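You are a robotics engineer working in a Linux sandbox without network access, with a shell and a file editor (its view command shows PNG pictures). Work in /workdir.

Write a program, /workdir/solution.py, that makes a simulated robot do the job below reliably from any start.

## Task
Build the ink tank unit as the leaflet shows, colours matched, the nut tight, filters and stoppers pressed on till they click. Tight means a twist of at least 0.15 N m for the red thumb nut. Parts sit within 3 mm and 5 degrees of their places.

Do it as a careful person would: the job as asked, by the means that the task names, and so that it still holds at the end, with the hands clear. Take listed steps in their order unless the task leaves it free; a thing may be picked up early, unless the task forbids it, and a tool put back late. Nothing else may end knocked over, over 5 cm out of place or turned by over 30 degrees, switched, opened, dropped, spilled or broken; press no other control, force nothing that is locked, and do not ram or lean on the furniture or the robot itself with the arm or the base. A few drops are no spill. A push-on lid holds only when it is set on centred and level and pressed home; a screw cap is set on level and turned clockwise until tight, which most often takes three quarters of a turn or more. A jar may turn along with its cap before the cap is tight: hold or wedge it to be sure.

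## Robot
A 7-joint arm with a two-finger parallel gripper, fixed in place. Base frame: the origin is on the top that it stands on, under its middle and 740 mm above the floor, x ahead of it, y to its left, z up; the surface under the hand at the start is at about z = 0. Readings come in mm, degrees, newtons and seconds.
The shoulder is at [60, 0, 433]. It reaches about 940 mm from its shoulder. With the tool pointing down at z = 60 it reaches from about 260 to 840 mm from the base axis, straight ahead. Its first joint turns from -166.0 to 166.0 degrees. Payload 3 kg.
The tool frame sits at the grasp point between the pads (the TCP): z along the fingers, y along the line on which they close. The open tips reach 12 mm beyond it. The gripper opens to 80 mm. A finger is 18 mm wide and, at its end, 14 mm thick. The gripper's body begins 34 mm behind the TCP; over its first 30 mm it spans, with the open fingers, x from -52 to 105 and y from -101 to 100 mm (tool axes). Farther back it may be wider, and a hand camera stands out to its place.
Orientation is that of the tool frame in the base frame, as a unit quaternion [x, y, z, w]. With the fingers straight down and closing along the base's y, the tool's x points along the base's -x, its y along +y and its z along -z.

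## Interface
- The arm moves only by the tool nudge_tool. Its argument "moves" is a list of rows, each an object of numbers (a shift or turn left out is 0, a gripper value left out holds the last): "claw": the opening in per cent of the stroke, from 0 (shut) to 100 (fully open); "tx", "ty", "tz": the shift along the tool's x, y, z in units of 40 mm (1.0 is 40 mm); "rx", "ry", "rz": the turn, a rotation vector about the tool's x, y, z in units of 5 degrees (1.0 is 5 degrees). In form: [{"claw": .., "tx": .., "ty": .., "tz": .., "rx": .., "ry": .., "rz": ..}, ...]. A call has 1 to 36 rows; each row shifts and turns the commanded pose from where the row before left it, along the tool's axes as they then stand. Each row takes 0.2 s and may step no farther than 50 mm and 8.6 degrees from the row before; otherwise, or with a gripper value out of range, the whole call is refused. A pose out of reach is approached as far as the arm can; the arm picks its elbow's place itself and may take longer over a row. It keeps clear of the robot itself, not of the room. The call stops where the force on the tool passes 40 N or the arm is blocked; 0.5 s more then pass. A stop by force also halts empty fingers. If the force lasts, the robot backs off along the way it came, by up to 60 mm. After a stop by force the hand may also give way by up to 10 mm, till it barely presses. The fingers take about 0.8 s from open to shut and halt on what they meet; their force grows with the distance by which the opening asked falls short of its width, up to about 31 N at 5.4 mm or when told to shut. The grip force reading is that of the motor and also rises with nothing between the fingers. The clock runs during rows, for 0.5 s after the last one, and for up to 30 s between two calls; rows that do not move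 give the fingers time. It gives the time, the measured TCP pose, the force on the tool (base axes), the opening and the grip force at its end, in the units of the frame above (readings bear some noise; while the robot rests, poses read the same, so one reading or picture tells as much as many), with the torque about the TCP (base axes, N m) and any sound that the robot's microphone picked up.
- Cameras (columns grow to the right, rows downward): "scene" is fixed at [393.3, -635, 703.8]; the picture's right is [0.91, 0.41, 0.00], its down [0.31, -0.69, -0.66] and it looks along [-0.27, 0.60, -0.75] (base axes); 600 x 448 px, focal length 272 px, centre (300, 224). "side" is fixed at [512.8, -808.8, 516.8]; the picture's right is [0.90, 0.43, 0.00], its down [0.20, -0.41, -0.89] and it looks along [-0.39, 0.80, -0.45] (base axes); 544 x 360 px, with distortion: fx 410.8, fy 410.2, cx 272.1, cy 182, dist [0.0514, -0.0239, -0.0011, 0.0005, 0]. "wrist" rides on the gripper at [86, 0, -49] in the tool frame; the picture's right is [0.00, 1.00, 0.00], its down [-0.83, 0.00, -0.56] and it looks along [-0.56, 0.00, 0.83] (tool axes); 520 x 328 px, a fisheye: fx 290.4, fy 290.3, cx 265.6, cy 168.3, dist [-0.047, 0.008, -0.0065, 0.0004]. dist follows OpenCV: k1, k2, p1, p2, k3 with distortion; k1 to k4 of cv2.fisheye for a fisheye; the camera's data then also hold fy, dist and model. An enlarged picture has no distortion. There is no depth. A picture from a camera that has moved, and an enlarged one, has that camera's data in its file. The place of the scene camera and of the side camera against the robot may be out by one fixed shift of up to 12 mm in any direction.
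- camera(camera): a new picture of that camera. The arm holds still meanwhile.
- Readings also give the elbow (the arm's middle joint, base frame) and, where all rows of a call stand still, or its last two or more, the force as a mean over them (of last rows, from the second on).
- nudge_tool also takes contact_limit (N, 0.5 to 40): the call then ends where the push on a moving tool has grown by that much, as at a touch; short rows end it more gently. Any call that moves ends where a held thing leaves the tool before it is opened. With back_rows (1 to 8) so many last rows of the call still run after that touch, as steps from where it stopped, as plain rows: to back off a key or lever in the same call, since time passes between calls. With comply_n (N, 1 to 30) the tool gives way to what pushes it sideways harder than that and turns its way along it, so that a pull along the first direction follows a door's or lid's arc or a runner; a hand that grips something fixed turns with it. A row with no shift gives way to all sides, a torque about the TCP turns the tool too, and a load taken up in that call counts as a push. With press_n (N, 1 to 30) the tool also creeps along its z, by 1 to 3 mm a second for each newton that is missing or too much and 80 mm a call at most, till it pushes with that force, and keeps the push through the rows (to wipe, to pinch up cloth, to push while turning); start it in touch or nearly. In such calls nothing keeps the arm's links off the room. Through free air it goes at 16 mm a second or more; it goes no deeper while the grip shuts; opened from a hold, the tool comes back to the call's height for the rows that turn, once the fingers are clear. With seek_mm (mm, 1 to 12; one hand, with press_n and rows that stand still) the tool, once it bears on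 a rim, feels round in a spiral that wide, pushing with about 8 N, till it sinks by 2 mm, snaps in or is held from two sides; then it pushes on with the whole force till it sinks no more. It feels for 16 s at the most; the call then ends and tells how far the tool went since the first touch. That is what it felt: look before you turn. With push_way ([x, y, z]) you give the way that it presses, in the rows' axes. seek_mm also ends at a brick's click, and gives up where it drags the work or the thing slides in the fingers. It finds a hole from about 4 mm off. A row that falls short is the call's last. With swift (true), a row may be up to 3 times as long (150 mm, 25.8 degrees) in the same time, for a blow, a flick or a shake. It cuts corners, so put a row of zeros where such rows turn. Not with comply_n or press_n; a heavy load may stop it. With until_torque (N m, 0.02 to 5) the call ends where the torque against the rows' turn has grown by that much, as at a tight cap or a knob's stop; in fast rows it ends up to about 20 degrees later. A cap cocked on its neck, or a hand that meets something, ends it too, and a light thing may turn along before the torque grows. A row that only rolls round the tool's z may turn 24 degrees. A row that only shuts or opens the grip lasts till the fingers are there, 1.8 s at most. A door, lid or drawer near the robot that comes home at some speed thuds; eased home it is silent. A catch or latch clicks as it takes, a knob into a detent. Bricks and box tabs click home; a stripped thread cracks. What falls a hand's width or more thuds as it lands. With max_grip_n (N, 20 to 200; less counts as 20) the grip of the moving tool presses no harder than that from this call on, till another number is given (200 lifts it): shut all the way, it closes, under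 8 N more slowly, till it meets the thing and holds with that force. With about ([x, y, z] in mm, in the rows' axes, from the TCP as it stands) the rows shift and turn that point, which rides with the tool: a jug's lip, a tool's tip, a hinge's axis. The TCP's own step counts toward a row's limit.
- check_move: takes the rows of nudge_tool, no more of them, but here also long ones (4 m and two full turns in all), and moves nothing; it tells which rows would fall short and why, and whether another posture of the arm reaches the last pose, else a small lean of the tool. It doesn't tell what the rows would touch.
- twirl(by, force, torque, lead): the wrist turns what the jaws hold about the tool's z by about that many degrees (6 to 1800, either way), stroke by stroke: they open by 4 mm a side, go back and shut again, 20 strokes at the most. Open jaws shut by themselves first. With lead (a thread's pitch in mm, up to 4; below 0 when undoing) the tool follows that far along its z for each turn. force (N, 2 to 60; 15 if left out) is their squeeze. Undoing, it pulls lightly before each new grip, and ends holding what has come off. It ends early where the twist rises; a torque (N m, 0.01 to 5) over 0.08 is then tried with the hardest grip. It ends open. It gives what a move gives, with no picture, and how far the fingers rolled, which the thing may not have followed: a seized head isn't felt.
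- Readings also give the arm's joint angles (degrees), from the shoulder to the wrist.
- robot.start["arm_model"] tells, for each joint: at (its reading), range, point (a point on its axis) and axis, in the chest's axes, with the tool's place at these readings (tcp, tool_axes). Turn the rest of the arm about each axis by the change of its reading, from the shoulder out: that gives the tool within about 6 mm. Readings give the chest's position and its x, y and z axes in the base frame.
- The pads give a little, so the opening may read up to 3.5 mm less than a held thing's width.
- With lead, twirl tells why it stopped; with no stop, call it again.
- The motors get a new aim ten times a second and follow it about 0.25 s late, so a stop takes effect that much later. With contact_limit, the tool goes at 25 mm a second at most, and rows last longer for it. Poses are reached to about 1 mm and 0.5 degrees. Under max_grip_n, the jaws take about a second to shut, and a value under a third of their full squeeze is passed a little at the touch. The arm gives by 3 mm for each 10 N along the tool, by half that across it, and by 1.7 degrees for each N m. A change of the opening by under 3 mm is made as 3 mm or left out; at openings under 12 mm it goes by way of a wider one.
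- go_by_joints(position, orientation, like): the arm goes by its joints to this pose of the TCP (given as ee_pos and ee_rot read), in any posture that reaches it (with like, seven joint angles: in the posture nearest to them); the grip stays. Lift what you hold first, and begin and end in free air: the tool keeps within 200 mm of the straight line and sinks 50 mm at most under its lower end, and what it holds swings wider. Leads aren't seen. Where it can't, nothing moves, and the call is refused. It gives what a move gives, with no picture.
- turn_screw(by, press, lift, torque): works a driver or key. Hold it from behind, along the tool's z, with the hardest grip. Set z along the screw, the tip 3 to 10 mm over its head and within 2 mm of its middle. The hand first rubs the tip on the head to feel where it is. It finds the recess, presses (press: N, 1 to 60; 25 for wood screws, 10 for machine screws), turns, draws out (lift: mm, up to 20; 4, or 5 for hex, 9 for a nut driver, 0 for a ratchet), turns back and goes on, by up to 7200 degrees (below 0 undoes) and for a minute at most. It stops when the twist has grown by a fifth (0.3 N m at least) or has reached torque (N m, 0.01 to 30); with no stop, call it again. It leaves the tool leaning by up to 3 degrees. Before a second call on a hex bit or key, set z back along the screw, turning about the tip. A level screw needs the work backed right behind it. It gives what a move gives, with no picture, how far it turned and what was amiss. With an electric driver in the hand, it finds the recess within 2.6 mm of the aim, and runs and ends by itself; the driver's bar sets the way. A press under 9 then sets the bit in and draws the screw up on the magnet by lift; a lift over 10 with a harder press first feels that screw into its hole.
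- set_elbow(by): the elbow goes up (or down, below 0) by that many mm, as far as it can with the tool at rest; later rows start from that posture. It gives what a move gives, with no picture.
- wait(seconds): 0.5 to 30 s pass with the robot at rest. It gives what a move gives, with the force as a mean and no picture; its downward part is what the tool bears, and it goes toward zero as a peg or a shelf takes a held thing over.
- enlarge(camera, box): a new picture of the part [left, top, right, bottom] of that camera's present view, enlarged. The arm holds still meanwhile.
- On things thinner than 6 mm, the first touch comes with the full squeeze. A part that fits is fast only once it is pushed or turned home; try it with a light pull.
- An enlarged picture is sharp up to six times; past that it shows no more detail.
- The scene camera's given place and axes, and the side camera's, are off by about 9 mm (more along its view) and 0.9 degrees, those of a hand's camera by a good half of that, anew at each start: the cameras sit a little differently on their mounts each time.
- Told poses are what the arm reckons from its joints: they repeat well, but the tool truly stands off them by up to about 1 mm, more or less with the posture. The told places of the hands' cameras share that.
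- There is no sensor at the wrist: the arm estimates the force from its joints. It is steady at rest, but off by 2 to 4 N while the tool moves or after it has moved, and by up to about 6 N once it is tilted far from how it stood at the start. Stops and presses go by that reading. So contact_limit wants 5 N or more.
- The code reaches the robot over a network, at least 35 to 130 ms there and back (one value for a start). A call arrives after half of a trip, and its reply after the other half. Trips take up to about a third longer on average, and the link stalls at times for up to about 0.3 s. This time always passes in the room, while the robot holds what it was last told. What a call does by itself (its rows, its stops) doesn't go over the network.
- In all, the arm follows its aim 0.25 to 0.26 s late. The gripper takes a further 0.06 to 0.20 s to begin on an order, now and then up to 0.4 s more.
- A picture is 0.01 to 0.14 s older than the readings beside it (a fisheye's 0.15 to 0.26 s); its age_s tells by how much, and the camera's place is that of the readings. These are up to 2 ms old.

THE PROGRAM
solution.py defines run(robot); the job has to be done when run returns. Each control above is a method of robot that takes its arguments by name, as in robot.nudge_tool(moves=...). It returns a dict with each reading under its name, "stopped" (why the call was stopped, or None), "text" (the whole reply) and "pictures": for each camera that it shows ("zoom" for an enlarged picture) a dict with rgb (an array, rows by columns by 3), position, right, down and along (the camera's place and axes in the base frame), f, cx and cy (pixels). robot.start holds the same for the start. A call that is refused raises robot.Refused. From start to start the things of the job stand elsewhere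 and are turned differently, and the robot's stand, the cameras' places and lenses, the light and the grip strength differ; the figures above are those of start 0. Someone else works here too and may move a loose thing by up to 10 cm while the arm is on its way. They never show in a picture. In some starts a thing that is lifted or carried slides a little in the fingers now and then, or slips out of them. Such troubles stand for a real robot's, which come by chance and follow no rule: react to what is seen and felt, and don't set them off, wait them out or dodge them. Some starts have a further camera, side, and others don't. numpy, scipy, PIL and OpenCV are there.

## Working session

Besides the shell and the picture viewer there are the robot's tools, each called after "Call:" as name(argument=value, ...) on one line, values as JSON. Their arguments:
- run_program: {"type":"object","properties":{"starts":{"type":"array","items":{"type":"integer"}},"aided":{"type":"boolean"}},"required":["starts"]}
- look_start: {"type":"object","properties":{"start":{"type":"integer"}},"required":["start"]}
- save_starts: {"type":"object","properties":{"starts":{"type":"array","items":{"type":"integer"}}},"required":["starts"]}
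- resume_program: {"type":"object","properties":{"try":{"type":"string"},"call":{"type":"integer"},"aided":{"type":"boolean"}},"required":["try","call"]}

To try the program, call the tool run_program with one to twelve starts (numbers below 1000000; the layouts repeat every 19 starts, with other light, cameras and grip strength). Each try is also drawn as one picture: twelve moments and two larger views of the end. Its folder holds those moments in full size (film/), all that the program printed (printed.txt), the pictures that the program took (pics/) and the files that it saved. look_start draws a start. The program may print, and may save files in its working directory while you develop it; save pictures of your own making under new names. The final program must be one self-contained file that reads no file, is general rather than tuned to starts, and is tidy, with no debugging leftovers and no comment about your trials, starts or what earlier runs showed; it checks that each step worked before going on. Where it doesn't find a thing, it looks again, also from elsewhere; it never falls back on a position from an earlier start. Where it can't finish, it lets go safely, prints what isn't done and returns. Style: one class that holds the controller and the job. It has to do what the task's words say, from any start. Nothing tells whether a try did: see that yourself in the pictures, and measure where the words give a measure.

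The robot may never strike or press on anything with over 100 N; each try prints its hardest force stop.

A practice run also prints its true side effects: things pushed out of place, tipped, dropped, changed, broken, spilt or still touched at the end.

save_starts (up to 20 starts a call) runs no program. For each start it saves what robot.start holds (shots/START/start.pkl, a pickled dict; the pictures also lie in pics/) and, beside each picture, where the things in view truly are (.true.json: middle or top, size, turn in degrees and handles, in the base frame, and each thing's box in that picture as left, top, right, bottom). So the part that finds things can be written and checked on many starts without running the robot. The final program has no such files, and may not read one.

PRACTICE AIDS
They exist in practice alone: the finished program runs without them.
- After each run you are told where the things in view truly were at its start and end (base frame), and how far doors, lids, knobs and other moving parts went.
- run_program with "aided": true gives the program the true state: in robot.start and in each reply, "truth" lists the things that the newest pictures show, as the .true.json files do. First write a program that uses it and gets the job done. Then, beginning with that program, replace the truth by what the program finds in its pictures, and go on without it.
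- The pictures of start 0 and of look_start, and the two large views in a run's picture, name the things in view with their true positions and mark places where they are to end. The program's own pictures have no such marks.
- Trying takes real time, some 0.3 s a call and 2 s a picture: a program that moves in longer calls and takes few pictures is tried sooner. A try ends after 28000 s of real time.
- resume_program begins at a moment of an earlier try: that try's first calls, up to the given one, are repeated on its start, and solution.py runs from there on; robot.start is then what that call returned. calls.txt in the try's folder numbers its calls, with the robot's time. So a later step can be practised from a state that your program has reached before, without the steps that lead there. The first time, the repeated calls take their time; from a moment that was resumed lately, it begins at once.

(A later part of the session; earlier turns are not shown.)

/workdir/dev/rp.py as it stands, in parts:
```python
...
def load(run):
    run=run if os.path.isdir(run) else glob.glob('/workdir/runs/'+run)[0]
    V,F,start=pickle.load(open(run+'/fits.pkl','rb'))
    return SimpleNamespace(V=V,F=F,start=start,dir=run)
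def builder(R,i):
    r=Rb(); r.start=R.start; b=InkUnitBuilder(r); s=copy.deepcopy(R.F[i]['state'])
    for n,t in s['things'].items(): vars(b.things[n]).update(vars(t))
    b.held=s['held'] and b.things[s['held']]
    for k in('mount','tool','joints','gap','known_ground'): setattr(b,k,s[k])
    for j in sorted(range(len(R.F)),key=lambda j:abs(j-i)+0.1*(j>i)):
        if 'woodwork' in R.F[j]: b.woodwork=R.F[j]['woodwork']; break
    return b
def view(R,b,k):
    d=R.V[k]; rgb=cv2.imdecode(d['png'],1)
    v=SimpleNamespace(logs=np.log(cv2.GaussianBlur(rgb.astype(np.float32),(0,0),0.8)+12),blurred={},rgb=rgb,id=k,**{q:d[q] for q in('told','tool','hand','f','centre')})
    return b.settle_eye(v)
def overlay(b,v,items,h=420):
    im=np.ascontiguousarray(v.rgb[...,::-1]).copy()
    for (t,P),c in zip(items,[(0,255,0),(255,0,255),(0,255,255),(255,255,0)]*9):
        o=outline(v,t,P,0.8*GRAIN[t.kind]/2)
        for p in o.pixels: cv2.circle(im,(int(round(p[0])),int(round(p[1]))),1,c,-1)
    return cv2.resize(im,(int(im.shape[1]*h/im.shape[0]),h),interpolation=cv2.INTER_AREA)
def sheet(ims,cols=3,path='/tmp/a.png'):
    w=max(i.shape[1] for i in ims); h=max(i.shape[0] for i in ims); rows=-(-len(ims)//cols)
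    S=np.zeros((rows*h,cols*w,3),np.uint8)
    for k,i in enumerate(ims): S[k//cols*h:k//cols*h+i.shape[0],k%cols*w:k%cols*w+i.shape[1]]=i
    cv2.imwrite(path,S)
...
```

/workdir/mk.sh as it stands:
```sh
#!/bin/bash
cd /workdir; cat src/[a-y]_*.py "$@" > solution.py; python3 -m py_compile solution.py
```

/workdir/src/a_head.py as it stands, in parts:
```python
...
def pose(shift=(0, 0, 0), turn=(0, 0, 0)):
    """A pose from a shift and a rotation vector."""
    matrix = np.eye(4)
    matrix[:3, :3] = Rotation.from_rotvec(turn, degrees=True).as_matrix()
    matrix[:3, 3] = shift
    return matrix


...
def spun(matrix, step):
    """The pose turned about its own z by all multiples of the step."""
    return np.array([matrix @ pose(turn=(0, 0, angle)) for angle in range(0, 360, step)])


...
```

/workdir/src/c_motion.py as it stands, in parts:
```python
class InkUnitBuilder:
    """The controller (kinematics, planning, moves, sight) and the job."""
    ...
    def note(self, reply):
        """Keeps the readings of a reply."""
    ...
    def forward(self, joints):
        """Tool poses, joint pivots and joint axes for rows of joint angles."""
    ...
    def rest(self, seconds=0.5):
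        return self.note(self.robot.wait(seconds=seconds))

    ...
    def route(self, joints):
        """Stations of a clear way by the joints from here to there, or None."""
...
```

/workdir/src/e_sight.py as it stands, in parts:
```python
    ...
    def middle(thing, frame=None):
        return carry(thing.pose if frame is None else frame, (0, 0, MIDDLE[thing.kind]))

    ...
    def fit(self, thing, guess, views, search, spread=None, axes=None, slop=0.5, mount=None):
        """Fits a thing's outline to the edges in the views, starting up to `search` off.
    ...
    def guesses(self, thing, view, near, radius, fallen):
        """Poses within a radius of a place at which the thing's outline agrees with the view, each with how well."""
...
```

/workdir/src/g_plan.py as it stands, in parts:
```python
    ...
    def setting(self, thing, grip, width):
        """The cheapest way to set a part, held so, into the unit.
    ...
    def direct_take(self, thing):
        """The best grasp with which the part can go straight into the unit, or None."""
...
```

```bash
cd /workdir && sed -n '86,100p' runs/018_start0/calls.txt; python3 - <<'EOF'
import sys; sys.path.insert(0,'/workdir/dev')
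from rp import *
def sim(run,i):
    R=load(run); b=builder(R,i); t=b.things[R.F[i]['name']]
    take=b.direct_take(t); b.held=t; t.grip=take.grip; t.width=take.width; b.gap=take.width; b.joints=take.joints; b.tool=b.forward(take.joints[None])[0][0]
    plan=b.setting(t,t.grip,t.width); st=b.route(plan.joints)
    print(run,i,t.name)
    for first,second in zip(st,st[1:]):
        hops = 1 + int(np.abs(second - first)[:6].max() / 60)
        print('  from',first,b.forward(first[None])[0][0][:3,3])
        for like in np.linspace(first, second, hops + 1)[1:]: print('    to',like,b.forward(like[None])[0][0][:3,3])
for i in (26,33,40,55,61,67,72,91,117,170): sim('018_start0',i)
EOF
```

```text
86 158.5 s nudge_tool
87 159.9 s nudge_tool
88 161.0 s wait
89 162.4 s nudge_tool
90 165.5 s go_by_joints
91 168.3 s go_by_joints
92 170.6 s go_by_joints
93 171.7 s wait
94 173.5 s nudge_tool
95 175.5 s go_by_joints
96 177.5 s go_by_joints
97 180.3 s nudge_tool
98 181.2 s nudge_tool
99 182.6 s nudge_tool
100 184.0 s go_by_joints
018_start0 26 cyan tank
  from [ 41.3  19.1  14.6 152.3 123.9   4.   21. ] [268.7 238.9 120.5]
    to [ 36.7  18.2  12.9 144.5  66.5  -3.2   1.5] [423.8 305.2 181.8]
    to [ 32.   17.4  11.1 136.8   9.2 -10.4 -17.9] [514.2 403.1 286.5]
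    to [ 27.4  16.6   9.4 129.1 -48.2 -17.6 -37.4] [501.5 465.  363.3]
    to [  22.7   15.8    7.6  121.3 -105.6  -24.8  -56.9] [460.3 420.8 355.6]
    to [  18.1   15.     5.8  113.6 -163.   -32.   -76.3] [498.5 255.2 326.3]
  from [  18.1   15.     5.8  113.6 -163.   -32.   -76.3] [498.5 255.2 326.3]
    to [ -25.4    8.6   28.2  162.8 -131.7  -13.4 -135. ] [266.  127.2 185. ]
018_start0 33 magenta tank
  from [ 21.   17.5   6.7 157.3  41.   15.8  21. ] [358.6 146.4 114.5]
    to [  6.6  13.1   9.4 159.5 -18.2   4.2 -32.5] [416.7 134.9 152.2]
    to [ -7.8   8.6  12.  161.7 -77.5  -7.4 -86. ] [383.3 142.5 186.3]
    to [ -22.2    4.1   14.7  163.9 -136.7  -18.9 -139.5] [266.   81.4 200. ]
  from [ -22.2    4.1   14.7  163.9 -136.7  -18.9 -139.5] [266.   81.4 200. ]
    to [ -27.1    7.5   17.6  164.7 -131.8  -15.6 -147. ] [266.   81.4 185. ]
018_start0 40 yellow tank
  from [  56.9   12.4    0.6  165.9  -29.7   15.5 -183. ] [194.5 240.1 120.5]
    to [  51.7   -9.    11.7  170.1   -8.6   31.5 -199.2] [194.5 240.1 200. ]
  from [  51.7   -9.    11.7  170.1   -8.6   31.5 -199.2] [194.5 240.1 200. ]
    to [  45.3   -3.7    6.7  166.6   44.    13.2 -143.2] [294.1 254.8 207.3]
    to [ 38.9   1.6   1.8 163.2  96.6  -5.1 -87.2] [364.9 124.4 203.3]
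    to [ 32.5   6.8  -3.1 159.7 149.2 -23.4 -31.2] [266.  19. 200.]
  from [ 32.5   6.8  -3.1 159.7 149.2 -23.4 -31.2] [266.  19. 200.]
    to [ 34.8  10.   -4.3 159.8 146.5 -20.7 -27. ] [266.   19.  184.9]
018_start0 55 black tank
  from [ 12.3  17.2  -9.3 160.7 -41.8  13.4 -15. ] [364.9  28.2 109.5]
    to [  6.5  -5.3   0.6 166.3 -22.9  29.5 -31.8] [364.9  28.2 200. ]
  from [  6.5  -5.3   0.6 166.3 -22.9  29.5 -31.8] [364.9  28.2 200. ]
    to [ 12.   -0.5   0.5 165.6  29.2  13.7 -88.2] [401.3  57.7 193.7]
    to [  17.5    4.2    0.3  164.9   81.3   -2.  -144.6] [385.3   6.3 183.2]
    to [  23.     9.     0.2  164.2  133.4  -17.8 -201. ] [265.9 -27.4 179.9]
018_start0 61 cyan tank
  from [ 40.   18.6   4.5 153.6   5.3  21.5   9. ] [304.6 249.5 115.5]
    to [ 32.7  17.4   5.  140.3 -50.8   3.7 -19.5] [434.3 366.5 210. ]
    to [  25.4   16.2    5.4  126.9 -106.9  -14.2  -48. ] [457.1 389.7 293.2]
    to [  18.    15.     5.8  113.6 -163.   -32.   -76.5] [499.1 254.3 326.3]
  from [  18.    15.     5.8  113.6 -163.   -32.   -76.5] [499.1 254.3 326.3]
    to [ -28.6   10.2   31.1  162.6 -132.4  -11.9 -135. ] [265.8 126.5 180. ]
018_start0 67 magenta tank
  from [ 20.4  18.5   1.5 154.1  13.5  20.9   9. ] [381.3 129.4 114.5]
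    to [ 21.4  11.1   0.  155.8  11.6  26.6  10.8] [381.3 129.4 150. ]
  from [ 21.4  11.1   0.  155.8  11.6  26.6  10.8] [381.3 129.4 150. ]
    to [  5.9 -10.    0.  145.    0.   45.  -68.1] [501.7  45.7 338.5]
  from [  5.9 -10.    0.  145.    0.   45.  -68.1] [501.7  45.7 338.5]
    to [ -5.3  -4.1   6.  151.6 -44.   24.8 -94.4] [512.3  -0.4 282.9]
    to [ -16.5    1.7   12.   158.1  -88.     4.6 -120.7] [442.1  42.7 215.7]
    to [ -27.6    7.6   17.9  164.7 -132.   -15.6 -147. ] [265.8  80.7 184.9]
  from [ -27.6    7.6   17.9  164.7 -132.   -15.6 -147. ] [265.8  80.7 184.9]
    to [ -27.6    7.6   17.9  164.7 -132.   -15.6 -147. ] [265.8  80.7 184.9]
018_start0 72 black tank
  from [ -10.8   18.5    9.6  157.   -10.1   19.  -171. ] [385.2  10.6 109.5]
    to [   3.6   15.5    3.   159.1   39.4    7.  -123. ] [412.4   4.7 130. ]
    to [ 18.   12.5  -3.6 161.1  88.8  -5.  -75. ] [375.9 -31.6 156. ]
    to [ 32.3   9.5 -10.3 163.1 138.3 -17.  -27. ] [265.9 -27.4 179.9]
018_start0 91 magenta tank
  from [ 19.8  18.9   1.6 153.3  12.2  21.4   9. ] [386.2 129.7 114.5]
    to [  3.2  15.2   7.9 157.1 -35.8   9.3 -43. ] [413.7 110.2 138.1]
    to [-13.5  11.6  14.1 160.9 -83.8  -2.8 -95. ] [373.5 113.  163.6]
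    to [ -30.1    8.    20.3  164.8 -131.8  -14.9 -147. ] [266.   81.1 183.4]
018_start0 117 cyan tank
  from [ 32.8  23.2   3.6 143.6  15.9  25.5  21. ] [385.6 250.8 115.5]
    to [ 12.2  18.9  12.9 149.9 -33.6  13.  -31. ] [417.7 210.3 139.1]
    to [ -8.4  14.6  22.2 156.3 -83.2   0.6 -83. ] [375.  188.6 164.2]
    to [ -28.9   10.3   31.5  162.7 -132.7  -11.9 -135. ] [264.9 126.9 180. ]
018_start0 170 cyan filter
  from [-45.5  35.8  -1.4 133.8  36.6  46.5   9. ] [ 348.1 -234.1   61.9]
    to [-43.9  20.9  -4.1 139.3  32.   54.8  14.8] [ 348.1 -234.1  150. ]
  from [-43.9  20.9  -4.1 139.3  32.   54.8  14.8] [ 348.1 -234.1  150. ]
    to [   5.7   21.    12.8  146.1   11.8   63.8 -171. ] [288.2 127.9 150. ]
  from [   5.7   21.    12.8  146.1   11.8   63.8 -171. ] [288.2 127.9 150. ]
    to [   5.8   23.3   12.5  145.5   11.5   62.1 -171. ] [288.2 127.9 137.4]
```

```bash
cd /workdir && cat > dev/x1.py <<'EOF'

def run(robot):
    np.set_printoptions(precision=1,suppress=True,linewidth=200)
    b=InkUnitBuilder(robot)
    def hop(like):
        like=np.array(like,float); goal=b.forward(like[None])[0][0]
        try:
            r=b.note(robot.go_by_joints(position=goal[:3,3].tolist(),like=like.tolist(),orientation=Rotation.from_matrix(goal[:3,:3]).as_quat().tolist()))
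        except robot.Refused as e: return 'R'
        d=np.abs(b.joints-like).max()
        return 'S' if r['stopped'] else '.' if d<3 else '%d'%min(d/5,9)
    base=[-70,-10,0,115,0]
    print(hop([-35,-10,0,130,0,30,0]),hop(base+[20,0]),b.tool[:3,3])
    for j7 in range(-200,116,15):
        row=hop(base+[5,j7])
        for j6 in (-5,-10,-14,-18,-22,-26,-30):
            row+=hop(base+[j6,j7])
            if row[-1]=='R': break
        hop(base+[5,j7])
        print(j7,row,b.tool[:3,3])
EOF
./mk.sh dev/x1.py
```

```text
(no output)
```

Call:
run_program(starts=[0], aided=true)

```text
start 0: the program ran to its end; ended at 209 s after 200 calls; force stops 1, the hardest at 74 N; side effects: none; picture: runs/019_start0/film.png
truly, at the start (base frame, mm): ink tank holder middle [266.0, 50.0, 53.0], turned -90.0 degrees; cyan ink tank middle [269.0, 240.0, 48.0], turned -90.0 degrees; magenta ink tank middle [359.0, 147.0, 42.0], turned -34.0 degrees; yellow ink tank middle [195.0, 240.0, 48.0], turned -90.0 degrees; black ink tank middle [365.0, 27.0, 42.0], turned -120.0 degrees; clamp bar middle [286.0, 360.0, 19.0], turned 0.0 degrees; cyan stopper middle [122.0, -309.0, 8.0], turned 23.0 degrees; cyan air filter middle [396.0, -314.0, 14.0], turned -83.0 degrees; magenta stopper middle [41.0, -248.0, 8.0], turned -74.0 degrees; magenta air filter middle [331.0, -328.0, 14.0], turned -118.0 degrees; yellow stopper middle [103.0, -172.0, 8.0], turned 0.0 degrees; yellow air filter middle [356.0, -160.0, 14.0], turned -18.0 degrees; black stopper middle [218.0, -410.0, 8.0], turned 26.0 degrees; black air filter middle [416.0, -236.0, 14.0], turned -157.0 degrees; red thumb nut middle [333.0, -306.0, 14.0], turned 105.0 degrees; ink unit leaflet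 middle [586.0, 50.0, 133.0], turned -90.0 degrees
truly, at the end (base frame, mm): ink tank holder middle [266.0, 50.0, 53.0], turned -90.0 degrees; cyan ink tank middle [269.0, 240.0, 48.0], turned -90.0 degrees; magenta ink tank middle [359.0, 147.0, 42.0], turned -34.0 degrees; yellow ink tank middle [195.0, 240.0, 48.0], turned -90.0 degrees; black ink tank middle [365.0, 27.0, 42.0], turned -120.0 degrees; clamp bar middle [286.0, 360.0, 19.0], turned 0.0 degrees; cyan stopper middle [122.0, -309.0, 8.0], turned 23.0 degrees; cyan air filter middle [396.0, -314.0, 14.0], turned -83.0 degrees; magenta stopper middle [41.0, -248.0, 8.0], turned -74.0 degrees; magenta air filter middle [331.0, -328.0, 14.0], turned -118.0 degrees; yellow stopper middle [103.0, -172.0, 8.0], turned 0.0 degrees; yellow air filter middle [356.0, -160.0, 14.0], turned -18.0 degrees; black stopper middle [218.0, -410.0, 8.0], turned 26.0 degrees; black air filter middle [416.0, -236.0, 14.0], turned -157.0 degrees; red thumb nut middle [333.0, -306.0, 14.0], turned 105.0 degrees
. S [ 475.7 -441.4  556.6]
-200 SSSSSSSS [ 279.4 -603.6  751.1]
-185 011111.. [ 279.5 -603.9  750.8]
-170 .....000 [ 279.  -604.2  751.1]
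-155 ........ [ 280.  -604.4  750.3]
-140 ..000011 [ 279.8 -604.   750.3]
-125 ........ [ 279.4 -604.3  750.7]
-110 ..000000 [ 280.3 -604.   751.1]
-95 ..000000 [ 279.9 -604.1  750.6]
-80 ..000000 [ 279.4 -604.   751. ]
-65 ........ [ 280.5 -604.3  750.5]
-50 .0000011 [ 279.6 -604.4  751. ]
-35 ........ [ 280.3 -603.9  750.7]
-20 000001.. [ 280.1 -603.9  751. ]
-5 .....000 [ 279.5 -604.5  750.5]
10 101101.. [ 279.8 -604.6  750.8]
25 000001.. [ 280.  -604.   750.5]
40 ..000001 [ 279.8 -604.3  750.3]
55 ..000000 [ 279.5 -604.1  750.7]
70 ......00 [ 279.2 -603.9  751.3]
85 00111... [ 279.9 -604.2  750.4]
100 ........ [ 280.1 -603.8  750.8]
115 .1111111 [ 279.3 -603.8  751.2]
```

View /workdir/runs/019_start0/film.png

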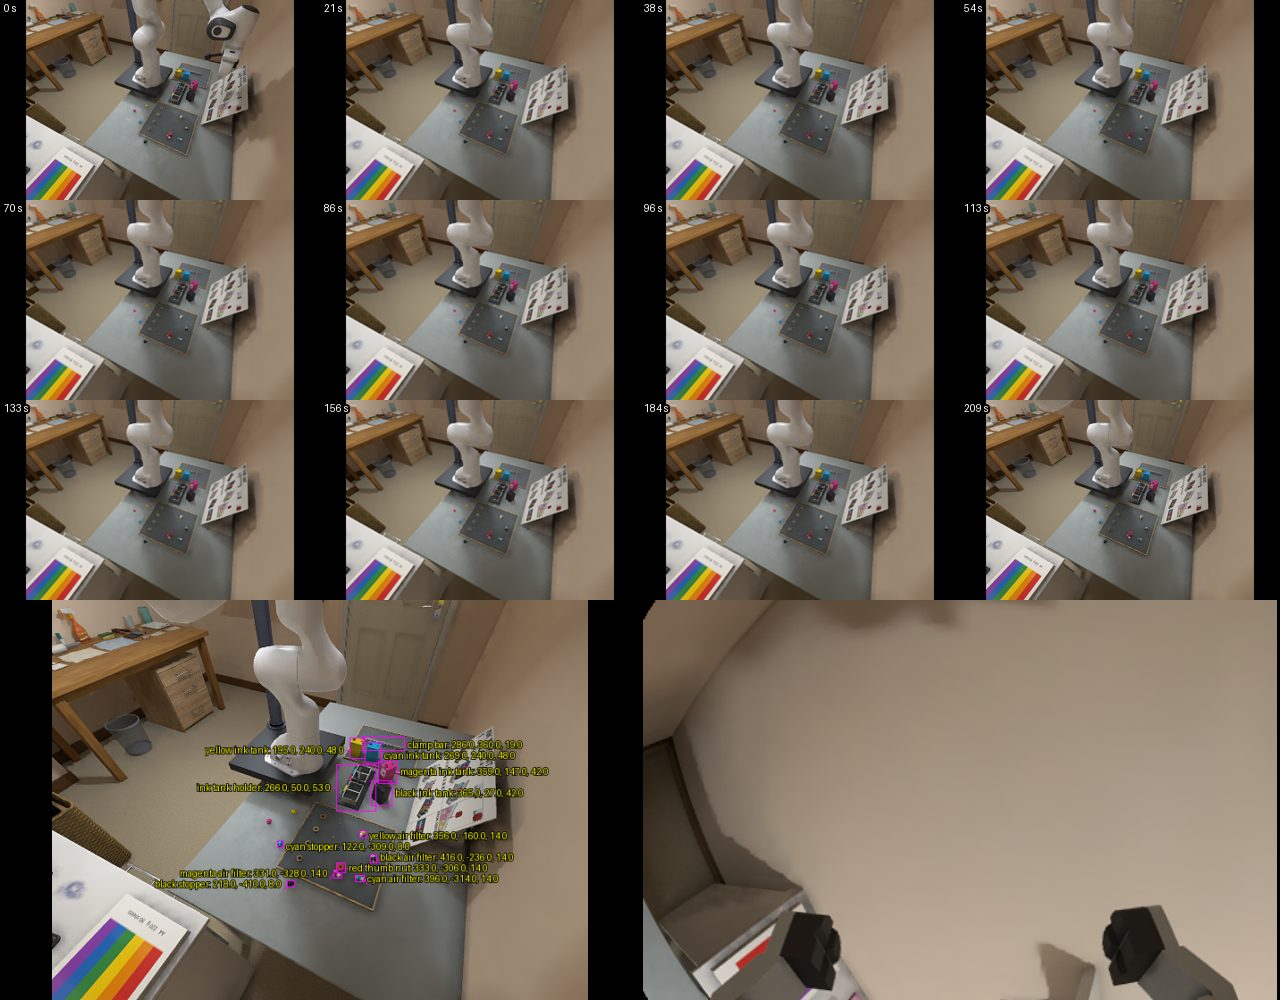

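```bash
cd /workdir && head -20 runs/019_start0/calls.txt; ls runs/019_start0/film
```

```text
1 2.5 s go_by_joints
2 3.8 s go_by_joints
3 6.1 s go_by_joints
4 8.1 s go_by_joints
5 9.4 s go_by_joints
6 10.7 s go_by_joints
7 11.9 s go_by_joints
8 13.0 s go_by_joints
9 14.7 s go_by_joints
10 16.8 s go_by_joints
11 21.2 s go_by_joints
12 22.5 s go_by_joints
13 23.5 s go_by_joints
14 24.4 s go_by_joints
15 25.2 s go_by_joints
16 26.1 s go_by_joints
17 26.9 s go_by_joints
18 27.8 s go_by_joints
19 28.6 s go_by_joints
20 30.2 s go_by_joints
00_0s.png
01_21s.png
02_38s.png
03_54s.png
04_70s.png
05_86s.png
06_96s.png
07_113s.png
08_133s.png
09_156s.png
10_184s.png
11_209s.png
```

```bash
cd /workdir && cat > dev/x1.py <<'EOF'

def run(robot):
    np.set_printoptions(precision=1,suppress=True,linewidth=200)
    b=InkUnitBuilder(robot)
    def hop(like,say=True):
        like=np.array(like,float); goal=b.forward(like[None])[0][0]
        try:
            r=b.note(robot.go_by_joints(position=goal[:3,3].tolist(),like=like.tolist(),orientation=Rotation.from_matrix(goal[:3,:3]).as_quat().tolist()))
        except robot.Refused as e: print('REFUSED',like); return False
        print('ok',like,'miss',b.joints-like,r['stopped'])
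        if r['stopped']: raise SystemExit
        return True
    ims=[]
    for j in ([0,-25,0,160,0,20,0],[0,-35,0,165,0,-10,-180],[-45,-35,0,165,0,-10,-180],[-90,-35,0,165,0,-10,-180],[-45,-35,0,165,0,-30,-180],[45,-35,0,165,0,-10,-180]):
        hop(j); robot.wait(seconds=0.5); p=robot.camera(camera='wrist')['pictures']['wrist']; ims.append(p['rgb']); print(np.array(p['position']),np.array(p['along']).round(2).tolist())
    cv2.imwrite('up.png',np.vstack([np.hstack(ims[:3]),np.hstack(ims[3:])])[...,::-1])
    hop([30,0,5,150,30,20,0])
    for j in ([36.7,18.2,12.9,144.5,66.5,-3.2,1.5],[32.,17.4,11.1,136.8,9.2,-10.4,-17.9],[27.4,16.6,9.4,129.1,-48.2,-17.6,-37.4],[22.7,15.8,7.6,121.3,-105.6,-24.8,-56.9],[18.1,15.,5.8,113.6,-163.,-32.,-76.3]): hop(j)
    hop([10,0,5,150,-60,10,-40]); hop([6.6,13.1,9.4,159.5,-18.2,4.2,-32.5])
    for j in ([-7.8,8.6,12.,161.7,-77.5,-7.4,-86.],[-22.2,4.1,14.7,163.9,-136.7,-18.9,-139.5],[-27.1,7.5,17.6,164.7,-131.8,-15.6,-147.]): hop(j)
    hop([-7.8,8.6,12.,161.7,-77.5,-7.4,-86.]); hop([6.5,-5.3,0.6,166.3,-22.9,29.5,-31.8])
    for j in ([12.,-0.5,0.5,165.6,29.2,13.7,-88.2],[17.5,4.2,0.3,164.9,81.3,-2.,-144.6],[23.,9.,0.2,164.2,133.4,-17.8,-201.]): hop(j)
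EOF
./mk.sh dev/x1.py
```

```text
(no output)
```

Call:
run_program(starts=[0], aided=true)

```text
start 0: the program ran to its end; ended at 58 s after 34 calls; force stops 0; side effects: none; picture: runs/020_start0/film.png
truly, at the start (base frame, mm): ink tank holder middle [266.0, 50.0, 53.0], turned -90.0 degrees; cyan ink tank middle [269.0, 240.0, 48.0], turned -90.0 degrees; magenta ink tank middle [359.0, 147.0, 42.0], turned -34.0 degrees; yellow ink tank middle [195.0, 240.0, 48.0], turned -90.0 degrees; black ink tank middle [365.0, 27.0, 42.0], turned -120.0 degrees; clamp bar middle [286.0, 360.0, 19.0], turned 0.0 degrees; cyan stopper middle [122.0, -309.0, 8.0], turned 23.0 degrees; cyan air filter middle [396.0, -314.0, 14.0], turned -83.0 degrees; magenta stopper middle [41.0, -248.0, 8.0], turned -74.0 degrees; magenta air filter middle [331.0, -328.0, 14.0], turned -118.0 degrees; yellow stopper middle [103.0, -172.0, 8.0], turned 0.0 degrees; yellow air filter middle [356.0, -160.0, 14.0], turned -18.0 degrees; black stopper middle [218.0, -410.0, 8.0], turned 26.0 degrees; black air filter middle [416.0, -236.0, 14.0], turned -157.0 degrees; red thumb nut middle [333.0, -306.0, 14.0], turned 105.0 degrees; ink unit leaflet middle [586.0, 50.0, 133.0], turned -90.0 degrees
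truly, at the end (base frame, mm): ink tank holder middle [266.0, 50.0, 53.0], turned -90.0 degrees; cyan ink tank middle [269.0, 240.0, 48.0], turned -90.0 degrees; magenta ink tank middle [359.0, 147.0, 42.0], turned -34.0 degrees; yellow ink tank middle [195.0, 240.0, 48.0], turned -90.0 degrees; black ink tank middle [365.0, 27.0, 42.0], turned -120.0 degrees; clamp bar middle [286.0, 360.0, 19.0], turned 0.0 degrees; cyan stopper middle [122.0, -309.0, 8.0], turned 23.0 degrees; cyan air filter middle [396.0, -314.0, 14.0], turned -83.0 degrees; magenta stopper middle [41.0, -248.0, 8.0], turned -74.0 degrees; magenta air filter middle [331.0, -328.0, 14.0], turned -118.0 degrees; yellow stopper middle [103.0, -172.0, 8.0], turned 0.0 degrees; yellow air filter middle [356.0, -160.0, 14.0], turned -18.0 degrees; black stopper middle [218.0, -410.0, 8.0], turned 26.0 degrees; black air filter middle [416.0, -236.0, 14.0], turned -157.0 degrees; red thumb nut middle [333.0, -306.0, 14.0], turned 105.0 degrees; ink fittings tray middle [306.0, -240.0, 8.0], turned -90.0 degrees
ok [  0. -25.   0. 160.   0.  20.   0.] miss [ 0.1  0.   0.   0.   0.2  0.1 -0.2] None
[401.6   0.3 398.8] [0.86, 0.0, -0.51]
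ok [   0.  -35.    0.  165.    0.  -10. -180.] miss [-1.3  0.  -1.   0.  -8.3 -0.2  6.4] None
[516.9   0.2 625.5] [0.44, -0.0, -0.9]
ok [ -45.  -35.    0.  165.    0.  -10. -180.] miss [ -0.9  -0.1  -2.5  -0.3 -12.4   0.4   9.4] None
[ 383.3 -323.3  625.6] [0.31, -0.3, -0.9]
ok [ -90.  -35.    0.  165.    0.  -10. -180.] miss [ -1.3   0.1  -3.2  -0.4 -16.3   0.2  12.5] None
[  59.6 -457.1  625.5] [0.0, -0.43, -0.9]
ok [ -45.  -35.    0.  165.    0.  -30. -180.] miss [-2.5 -0.1  1.1  0.1 -3.6 -0.1  3.1] None
[ 356.5 -296.4  697.7] [0.51, -0.51, -0.7]
ok [  45.  -35.    0.  165.    0.  -10. -180.] miss [ -2.6   0.4  -1.4  -0.3 -14.7  -0.5  11.8] None
[383.4 323.4 625.6] [0.31, 0.31, -0.9]
ok [ 30.   0.   5. 150.  30.  20.   0.] miss [-2.8 -0.1  3.   0.1  0.2 -0.1  0.1] None
ok [ 36.7  18.2  12.9 144.5  66.5  -3.2   1.5] miss [-2.   0.2  2.1  0.3 -0.9 -0.9  0.9] None
ok [ 32.   17.4  11.1 136.8   9.2 -10.4 -17.9] miss [-0.3  0.   1.  -0.2  3.3  0.3 -3.1] None
ok [ 27.4  16.6   9.4 129.1 -48.2 -17.6 -37.4] miss [-1.4 -0.2  2.3  1.   4.9  0.1 -4.8] None
ok [  22.7   15.8    7.6  121.3 -105.6  -24.8  -56.9] miss [-1.  -0.1  1.2  0.2  0.2  0.4 -0.3] None
ok [  18.1   15.     5.8  113.6 -163.   -32.   -76.3] miss [ 2.3  0.2 -2.8 -0.2  1.8 -0.5 -1.8] None
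ok [ 10.   0.   5. 150. -60.  10. -40.] miss [ 6.2 -0.1 -6.4  0.1  0.  -0.3  0.1] None
ok [  6.6  13.1   9.4 159.5 -18.2   4.2 -32.5] miss [-0.2  0.1  0.2  0.2  0.3 -0.3 -0.2] None
ok [ -7.8   8.6  12.  161.7 -77.5  -7.4 -86. ] miss [-0.3  0.1  0.2  0.   0.  -0.2 -0.6] None
ok [ -22.2    4.1   14.7  163.9 -136.7  -18.9 -139.5] miss [ 8.4 -0.2 -8.9  0.4  1.9 -0.5 -2.5] None
ok [ -27.1    7.5   17.6  164.7 -131.8  -15.6 -147. ] miss [ 0.1  0.1  0.  -0.1 -0.1 -0.1  0.2] None
ok [ -7.8   8.6  12.  161.7 -77.5  -7.4 -86. ] miss [ 0.5  0.  -0.3  0.   0.3  0.2  0. ] None
ok [  6.5  -5.3   0.6 166.3 -22.9  29.5 -31.8] miss [-1.6  0.   1.7  0.1  0.5 -0.3 -0.3] None
ok [ 12.   -0.5   0.5 165.6  29.2  13.7 -88.2] miss [ 2.2  0.  -2.1  0.1 -0.4  0.   0.4] None
ok [  17.5    4.2    0.3  164.9   81.3   -2.  -144.6] miss [-4.2  0.1  4.4 -0.1  0.5 -0.5 -0.3] None
ok [  23.     9.     0.2  164.2  133.4  -17.8 -201. ] miss [-5.5 -0.1  6.4  0.7 -2.9 -0.6  3.9] None
```

```bash
cd /workdir && python3 - <<'EOF'
import sys; sys.path.insert(0,'/workdir/dev')
from rp import *
R=load('018_start0'); s=R.start
d={k:s[k] for k in('arm_model','chest position')}
p=dict(s['pictures']['wrist']); p.pop('rgb')
def plain(o):
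    if isinstance(o,dict): return {k:plain(v) for k,v in o.items()}
    if isinstance(o,(list,tuple,np.ndarray)): return [plain(v) for v in o]
    return o.item() if hasattr(o,'item') else o
print(list(s.keys()))
open('dev/x0.py','w').write('\nSTART0=%r\n'%plain(dict(d,ee_pos=s['ee_pos'],ee_rot=s['ee_rot'],force=s['force'],finger_gap=s['finger_gap'],pictures=dict(wrist=p),**{'joint angles':s['joint angles']}))+'''
def resumed(robot):
    np.set_printoptions(precision=1,suppress=True,linewidth=200)
    class W:
        start=START0
        def __getattr__(s,k): return getattr(robot,k)
    START0['pictures']['wrist']['rgb']=np.zeros((328,520,3))
    b=InkUnitBuilder(W()); b.rest(); return b
''')
EOF
cat > dev/x1.py <<'EOF'

def run(robot):
    b=resumed(robot); print(list(robot.start.keys()),b.joints,b.gap)
    def hop(like,say=True):
        like=np.array(like,float); goal=b.forward(like[None])[0][0]
        try:
            r=b.note(robot.go_by_joints(position=goal[:3,3].tolist(),like=like.tolist(),orientation=Rotation.from_matrix(goal[:3,:3]).as_quat().tolist()))
        except robot.Refused as e: print('REFUSED',like,goal[:3,3],goal[:3,2].round(2).tolist(),e); return False
        print('ok',like,'miss',b.joints-like,goal[:3,2].round(2).tolist(),r['stopped'])
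        if r['stopped']: raise SystemExit
        return True
    for j in ([36.7,18.2,12.9,144.5,66.5,-3.2,1.5],[32.,17.4,11.1,136.8,9.2,-10.4,-17.9],[27.4,16.6,9.4,129.1,-48.2,-17.6,-37.4],[22.7,15.8,7.6,121.3,-105.6,-24.8,-56.9],[18.1,15.,5.8,113.6,-163.,-32.,-76.3],[ -25.4 ,   8.6,   28.2,  162.8, -131.7 , -13.4, -135. ]):
        if not hop(j):
            a=b.joints.copy()
            for like in np.linspace(a,j,5)[1:]: hop(like)
EOF
./mk.sh dev/x0.py dev/x1.py
```

```text
['stopped', 'text', 'time', 'ee_pos', 'ee_rot', 'force', 'ft_torque', 'finger_gap', 'gripper_force', 'joint angles', 'elbow', 'chest position', 'chest axes', 'truth', 'pictures', 'arm_model']
```

Call:
resume_program(try="018_start0", call=89)

```text
start 0: the program ran to its end; ended at 182 s after 11 calls; force stops 0; side effects: iu tank cyan is still touched; picture: runs/021_start0/film.png
truly, at the start (base frame, mm): ink tank holder middle [266.0, 50.0, 53.0], turned -90.0 degrees; cyan ink tank middle [269.0, 240.0, 48.0], turned -90.0 degrees; magenta ink tank middle [359.0, 147.0, 42.0], turned -34.0 degrees; yellow ink tank middle [195.0, 240.0, 48.0], turned -90.0 degrees; black ink tank middle [365.0, 27.0, 42.0], turned -120.0 degrees; clamp bar middle [286.0, 360.0, 19.0], turned 0.0 degrees; cyan stopper middle [122.0, -309.0, 8.0], turned 23.0 degrees; cyan air filter middle [396.0, -314.0, 14.0], turned -83.0 degrees; magenta stopper middle [41.0, -248.0, 8.0], turned -74.0 degrees; magenta air filter middle [331.0, -328.0, 14.0], turned -118.0 degrees; yellow stopper middle [103.0, -172.0, 8.0], turned 0.0 degrees; yellow air filter middle [356.0, -160.0, 14.0], turned -18.0 degrees; black stopper middle [218.0, -410.0, 8.0], turned 26.0 degrees; black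 air filter middle [416.0, -236.0, 14.0], turned -157.0 degrees; red thumb nut middle [333.0, -306.0, 14.0], turned 105.0 degrees; ink unit leaflet middle [586.0, 50.0, 133.0], turned -90.0 degrees
truly, at the end (base frame, mm): ink tank holder middle [266.0, 50.0, 53.0], turned -90.0 degrees; cyan ink tank middle [266.0, 128.0, 150.0], turned -90.0 degrees; magenta ink tank middle [359.0, 147.0, 42.0], turned -34.0 degrees; yellow ink tank middle [195.0, 240.0, 48.0], turned -90.0 degrees; black ink tank middle [365.0, 27.0, 42.0], turned -120.0 degrees; clamp bar middle [286.0, 360.0, 19.0], turned 0.0 degrees; cyan stopper middle [122.0, -309.0, 8.0], turned 23.0 degrees; cyan air filter middle [396.0, -314.0, 14.0], turned -83.0 degrees; magenta stopper middle [41.0, -248.0, 8.0], turned -74.0 degrees; magenta air filter middle [331.0, -328.0, 14.0], turned -118.0 degrees; yellow stopper middle [103.0, -172.0, 8.0], turned 0.0 degrees; yellow air filter middle [356.0, -160.0, 14.0], turned -18.0 degrees; black stopper middle [218.0, -410.0, 8.0], turned 26.0 degrees; black air filter middle [416.0, -236.0, 14.0], turned -157.0 degrees; red thumb nut middle [333.0, -306.0, 14.0], turned 105.0 degrees; ink tank tray middle [306.0, 340.0, 7.0], turned -90.0 degrees
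['stopped', 'text', 'time', 'ee_pos', 'ee_rot', 'force', 'ft_torque', 'finger_gap', 'gripper_force', 'joint angles', 'elbow', "joints allow a turn about the tool's z of", 'chest position', 'chest axes', 'pictures', 'arm_model'] [ 42.7  19.   13.6 152.  125.6   3.8  20.2] 49.4
ok [ 36.7  18.2  12.9 144.5  66.5  -3.2   1.5] miss [-1.5  0.1  1.5  0.1 -0.2 -0.6  0. ] [0.2, 0.25, -0.95] None
ok [ 32.   17.4  11.1 136.8   9.2 -10.4 -17.9] miss [-0.1  0.2  2.3 -0.6 11.1 -0.1 -9.6] [0.42, 0.41, -0.81] None
ok [ 27.4  16.6   9.4 129.1 -48.2 -17.6 -37.4] miss [-2.8 -0.1  3.7  1.1  5.3  0.4 -5.6] [0.42, 0.63, -0.66] None
REFUSED [  22.7   15.8    7.6  121.3 -105.6  -24.8  -56.9] [460.7 420.7 355.6] [0.25, 0.64, -0.73] it found no way there; nothing moved
ok [ 24.1  16.3  11.7 128.  -58.6 -19.1 -46.5] miss [-3.5  0.2  4.   0.8  2.9  0.2 -3.3] [0.38, 0.66, -0.65] None
ok [ 23.6  16.1  10.3 125.8 -74.2 -21.  -50. ] miss [-2.4  0.2  2.7  0.7  2.   0.2 -2.4] [0.34, 0.68, -0.65] None
ok [ 23.2  16.    9.  123.5 -89.9 -22.9 -53.4] miss [-0.4  0.   0.5  0.2  0.4  0.3 -0.6] [0.29, 0.67, -0.68] None
ok [  22.7   15.8    7.6  121.3 -105.6  -24.8  -56.9] miss [ 0.   0.  -0.1  0.3  1.  -0.2 -1.1] [0.25, 0.64, -0.73] None
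ok [  18.1   15.     5.8  113.6 -163.   -32.   -76.3] miss [-1.9  0.1  2.2 -0.1 -1.1  0.1  1.2] [0.25, 0.3, -0.92] None
ok [ -25.4    8.6   28.2  162.8 -131.7  -13.4 -135. ] miss [-2.6  0.4  2.7 -0.1 -1.1  0.3  1.2] [-0.0, 0.24, -0.97] None
```

```bash
cd /workdir && cat > dev/x1.py <<'EOF'

def run(robot):
    b=resumed(robot)
    def hop(like,say=True):
        like=np.array(like,float); goal=b.forward(like[None])[0][0]
        r=b.note(robot.go_by_joints(position=goal[:3,3].tolist(),like=like.tolist(),orientation=Rotation.from_matrix(goal[:3,:3]).as_quat().tolist()))
        if r['stopped']: print(r['text']); raise SystemExit
    if robot.start['time']>100:
        first=b.joints.copy(); print(first,b.tool[:3,3])
        for k in range(8):
            r=b.note(robot.twirl(by=160,torque=0.25,lead=1.0))
            print(k,b.joints,b.tool[:3,3],b.tool[:3,2].round(3).tolist(),b.force,b.gap,r['stopped'],r.get('strokes'),r['time'])
            if r['stopped'] or abs(b.joints[4])>160: break
        print(r['text'])
        return
    ims=[]
    for j in ([0,-35,0,165,0,-10,0],[0,-35,0,165,0,-30,0],[-45,-35,0,165,0,-30,0],[-90,-35,0,165,0,-30,0],[45,-35,0,165,0,-30,0],[90,-35,0,165,0,-30,0]):
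        hop(j); robot.wait(seconds=0.5); p=robot.camera(camera='wrist')['pictures']['wrist']; ims.append(p['rgb']); print(np.array(p['position']),np.array(p['along']).round(2).tolist())
    cv2.imwrite('up.png',np.vstack([np.hstack(ims[:3]),np.hstack(ims[3:])])[...,::-1])
EOF
./mk.sh dev/x0.py dev/x1.py
```

```text
(no output)
```

Call:
run_program(starts=[0], aided=true)

```text
start 0: the program ran to its end; ended at 16 s after 14 calls; force stops 1, the hardest at 94 N; side effects: none; picture: runs/022_start0/film.png
truly, at the start (base frame, mm): ink tank holder middle [266.0, 50.0, 53.0], turned -90.0 degrees; cyan ink tank middle [269.0, 240.0, 48.0], turned -90.0 degrees; magenta ink tank middle [359.0, 147.0, 42.0], turned -34.0 degrees; yellow ink tank middle [195.0, 240.0, 48.0], turned -90.0 degrees; black ink tank middle [365.0, 27.0, 42.0], turned -120.0 degrees; clamp bar middle [286.0, 360.0, 19.0], turned 0.0 degrees; cyan stopper middle [122.0, -309.0, 8.0], turned 23.0 degrees; cyan air filter middle [396.0, -314.0, 14.0], turned -83.0 degrees; magenta stopper middle [41.0, -248.0, 8.0], turned -74.0 degrees; magenta air filter middle [331.0, -328.0, 14.0], turned -118.0 degrees; yellow stopper middle [103.0, -172.0, 8.0], turned 0.0 degrees; yellow air filter middle [356.0, -160.0, 14.0], turned -18.0 degrees; black stopper middle [218.0, -410.0, 8.0], turned 26.0 degrees; black air filter middle [416.0, -236.0, 14.0], turned -157.0 degrees; red thumb nut middle [333.0, -306.0, 14.0], turned 105.0 degrees; ink unit leaflet middle [586.0, 50.0, 133.0], turned -90.0 degrees
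truly, at the end (base frame, mm): ink tank holder middle [266.0, 50.0, 53.0], turned -90.0 degrees; cyan ink tank middle [269.0, 240.0, 48.0], turned -90.0 degrees; magenta ink tank middle [359.0, 147.0, 42.0], turned -34.0 degrees; yellow ink tank middle [195.0, 240.0, 48.0], turned -90.0 degrees; black ink tank middle [365.0, 27.0, 42.0], turned -120.0 degrees; clamp bar middle [286.0, 360.0, 19.0], turned 0.0 degrees; cyan stopper middle [122.0, -309.0, 8.0], turned 23.0 degrees; cyan air filter middle [396.0, -314.0, 14.0], turned -83.0 degrees; magenta stopper middle [41.0, -248.0, 8.0], turned -74.0 degrees; magenta air filter middle [331.0, -328.0, 14.0], turned -118.0 degrees; yellow stopper middle [103.0, -172.0, 8.0], turned 0.0 degrees; yellow air filter middle [356.0, -160.0, 14.0], turned -18.0 degrees; black stopper middle [218.0, -410.0, 8.0], turned 26.0 degrees; black air filter middle [416.0, -236.0, 14.0], turned -157.0 degrees; red thumb nut middle [333.0, -306.0, 14.0], turned 105.0 degrees
[432.2  -0.3 479.3] [1.0, 0.0, 0.08]
[450.    0.4 530.9] [0.91, 0.0, 0.41]
[ 336.1 -275.7  531.4] [0.65, -0.64, 0.41]
[  60.  -390.2  531.4] [-0.0, -0.91, 0.41]
time: 16.0
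ee_pos: [330.9, -271.9, 665.8]
ee_rot: [-0.384, 0.875, -0.228, 0.185]
force: [-0.4, -1.6, -2.0]
ft_torque: [0.11, -0.12, 0.07]
finger_gap: 79.9
gripper_force: 0.1
joint angles: [-23.9, -51.6, -16.5, 137.9, -7.9, 58.7, -83.5]
elbow: [-130.9, 59.0, 690.9]
chest position: [-0.2, 0.3, 433.1]
chest axes: [[1.0, 0.0001, 0.0], [-0.0001, 1.0, 0.0], [0.0, 0.0, 1.0]]
stops so far: 1, the hardest at 94 N
stopped: the force on the tool passed its limit at 94 N (the readings are from after the stop); the commanded pose is now the measured one
```

Call:
resume_program(try="018_start3", call=410)

```text
start 3: the program ran to its end; ended at 659 s after 2 calls; force stops 0; side effects: none; picture: runs/023_start3/film.png
truly, at the start (base frame, mm): ink tank holder middle [266.0, 150.0, 53.0], turned -90.0 degrees; cyan ink tank middle [257.0, 394.0, 48.0], turned 86.0 degrees; magenta ink tank middle [379.0, 354.0, 48.0], turned 139.0 degrees; yellow ink tank middle [195.0, 340.0, 48.0], turned -90.0 degrees; black ink tank middle [408.0, 104.0, 42.0], turned 63.0 degrees; clamp bar middle [286.0, 460.0, 19.0], turned 0.0 degrees; cyan stopper middle [182.0, -311.0, 8.0], turned -151.0 degrees; cyan air filter middle [430.0, -82.0, 14.0], turned -161.0 degrees; magenta stopper middle [181.0, -251.0, 14.0], turned -16.0 degrees; magenta air filter middle [388.0, -103.0, 14.0], turned -41.0 degrees; yellow stopper middle [90.0, -270.0, 8.0], turned -132.0 degrees; yellow air filter middle [388.0, -16.0, 14.0], turned 155.0 degrees; black stopper middle [246.0, -226.0, 14.0], turned -14.0 degrees; black air filter middle [306.0, -270.0, 14.0], turned -124.0 degrees; red thumb nut middle [379.0, -177.0, 14.0], turned 168.0 degrees; ink unit leaflet middle [586.0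, 150.0, 133.0], turned -90.0 degrees
truly, at the end (base frame, mm): ink tank holder middle [264.0, 150.0, 53.0], turned -89.0 degrees; cyan ink tank middle [397.0, 216.0, 20.0], turned 106.0 degrees; magenta ink tank middle [263.0, 182.0, 52.0], turned -89.0 degrees; yellow ink tank middle [264.0, 119.0, 52.0], turned -89.0 degrees; black ink tank middle [265.0, 73.0, 52.0], turned -89.0 degrees; clamp bar middle [264.0, 151.0, 90.0], turned 91.0 degrees; cyan stopper middle [182.0, -311.0, 8.0], turned -151.0 degrees; cyan air filter middle [430.0, -82.0, 14.0], turned -161.0 degrees; magenta stopper middle [181.0, -251.0, 14.0], turned -16.0 degrees; magenta air filter middle [388.0, -103.0, 14.0], turned -41.0 degrees; yellow stopper middle [90.0, -270.0, 8.0], turned -132.0 degrees; yellow air filter middle [388.0, -16.0, 14.0], turned 155.0 degrees; black stopper middle [246.0, -226.0, 14.0], turned -14.0 degrees; black air filter middle [306.0, -270.0, 14.0], turned -124.0 degrees; red thumb nut middle [264.0, 150.0, 108.0], turned 3.0 degrees; ink tank tray middle [306.0, 440.0, 7.0], turned -90.0 degrees
[ 28.5  22.8  21.8 154.2 126.4  -9.8 -97.8] [263.1 150.6 115.9]
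0 [ 33.   24.3   7.5 147.2 164.9 -10.5  15.1] [264.1 151.  115.9] [-0.026, -0.011, -1.0] [ 2.6  1.5 -2.3] 37.5 None 2 658.9
time: 658.9
ee_pos: [264.1, 151.0, 115.9]
ee_rot: [0.94, 0.34, -0.014, 0.001]
force: [2.6, 1.5, -2.3]
mean force: [2.65, 1.57, -2.24]
ft_torque: [-0.17, 0.1, 0.04]
finger_gap: 37.5
gripper_force: 0.0
joint angles: [33.0, 24.3, 7.5, 147.2, 164.9, -10.5, 15.1]
elbow: [226.2, 120.9, 687.0]
chest position: [0.2, -0.3, 432.9]
chest axes: [[1.0, 0.0, 0.0], [0.0, 1.0, 0.0], [0.0, 0.0, 1.0]]
fingers rolled: 160.0
strokes: 2
```

```bash
cd /workdir && ls runs/022_start0/pics | head -20; python3 - <<'EOF'
import cv2,glob,numpy as np
f=sorted(glob.glob('/workdir/runs/022_start0/pics/*wrist.png'))[-4:]
I=[cv2.imread(x) for x in f]; cv2.imwrite('/tmp/a.png',np.vstack([np.hstack(I[:2]),np.hstack(I[2:])]))
EOF
```

```text
000_scene.json
000_scene.png
000_side.json
000_side.png
000_wrist.json
000_wrist.png
004_wrist.json
004_wrist.png
008_wrist.json
008_wrist.png
011_wrist.json
011_wrist.png
015_wrist.json
015_wrist.png
```

View /tmp/a.png

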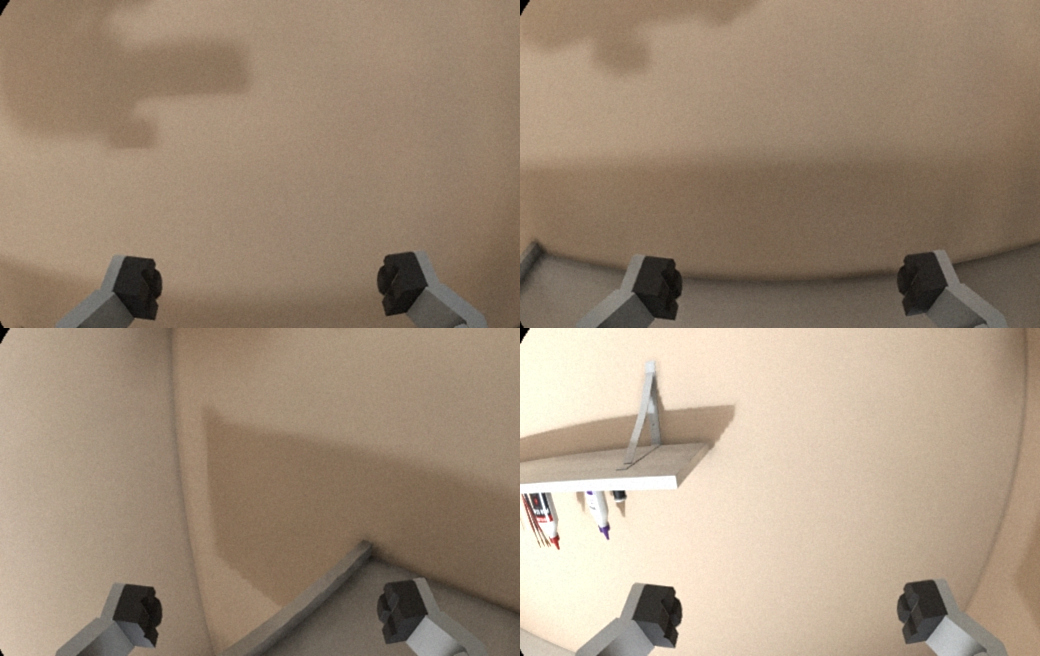

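```bash
cd /workdir && python3 - <<'EOF'
import sys; sys.path.insert(0,'/workdir/dev')
from rp import *
R=load('018_start2'); f=R.F[11]; b=builder(R,11); t=b.things['black tank']
true=pose((416,239,6.3),(0,0,-43))
ims=[overlay(b,view(R,b,k),[(t,f['pose']),(t,true)],330) for k in f['views']]
sheet(ims,4)
views=[view(R,b,k) for k in f['views']]
for g in spun(true,90):
    r=b.fit(t,g,views,7,slop=1.0); print(r.share,r.evidence,r.views,b.middle(t,r.pose))
for v in views:
    G=sorted(b.guesses(t,v,b.middle(b.holder),750,False),key=lambda g:-g[0])
    print([('%.2f'%a,b.middle(t,g)[:2].round().tolist()) for a,g in G[:3]],[('%.2f'%a,b.middle(t,g)[:2].round().tolist()) for a,g in G if np.linalg.norm(b.middle(t,g)[:2]-(416,239))<15][:1])
EOF
```

```text
0.7414945962150388 3.953085748969493 2 [416.5 238.2  43.1]
0.2569634822559875 -1.7459832089231697 2 [419.2 242.5  49.6]
0.6299282908356559 2.7205482259509455 2 [416.2 238.   43.4]
0.30919027812952365 -1.1047479471610728 2 [420.9 240.6  38.2]
[('0.39', [181.0, 398.0]), ('0.38', [219.0, 415.0]), ('0.38', [215.0, 389.0])] []
[('0.53', [316.0, 227.0]), ('0.53', [305.0, 226.0]), ('0.53', [307.0, 237.0])] []
[('0.67', [419.0, 232.0]), ('0.67', [299.0, 119.0]), ('0.66', [423.0, 231.0])] [('0.67', [419.0, 232.0])]
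[('0.62', [242.0, 137.0]), ('0.59', [240.0, 130.0]), ('0.58', [242.0, 137.0])] []
[('0.64', [277.0, 0.0]), ('0.63', [262.0, -43.0]), ('0.56', [297.0, -3.0])] []
[('0.48', [205.0, -351.0]), ('0.42', [413.0, -529.0]), ('0.42', [421.0, -345.0])] []
[('0.52', [173.0, -207.0]), ('0.48', [186.0, -343.0]), ('0.47', [202.0, -362.0])] []
```

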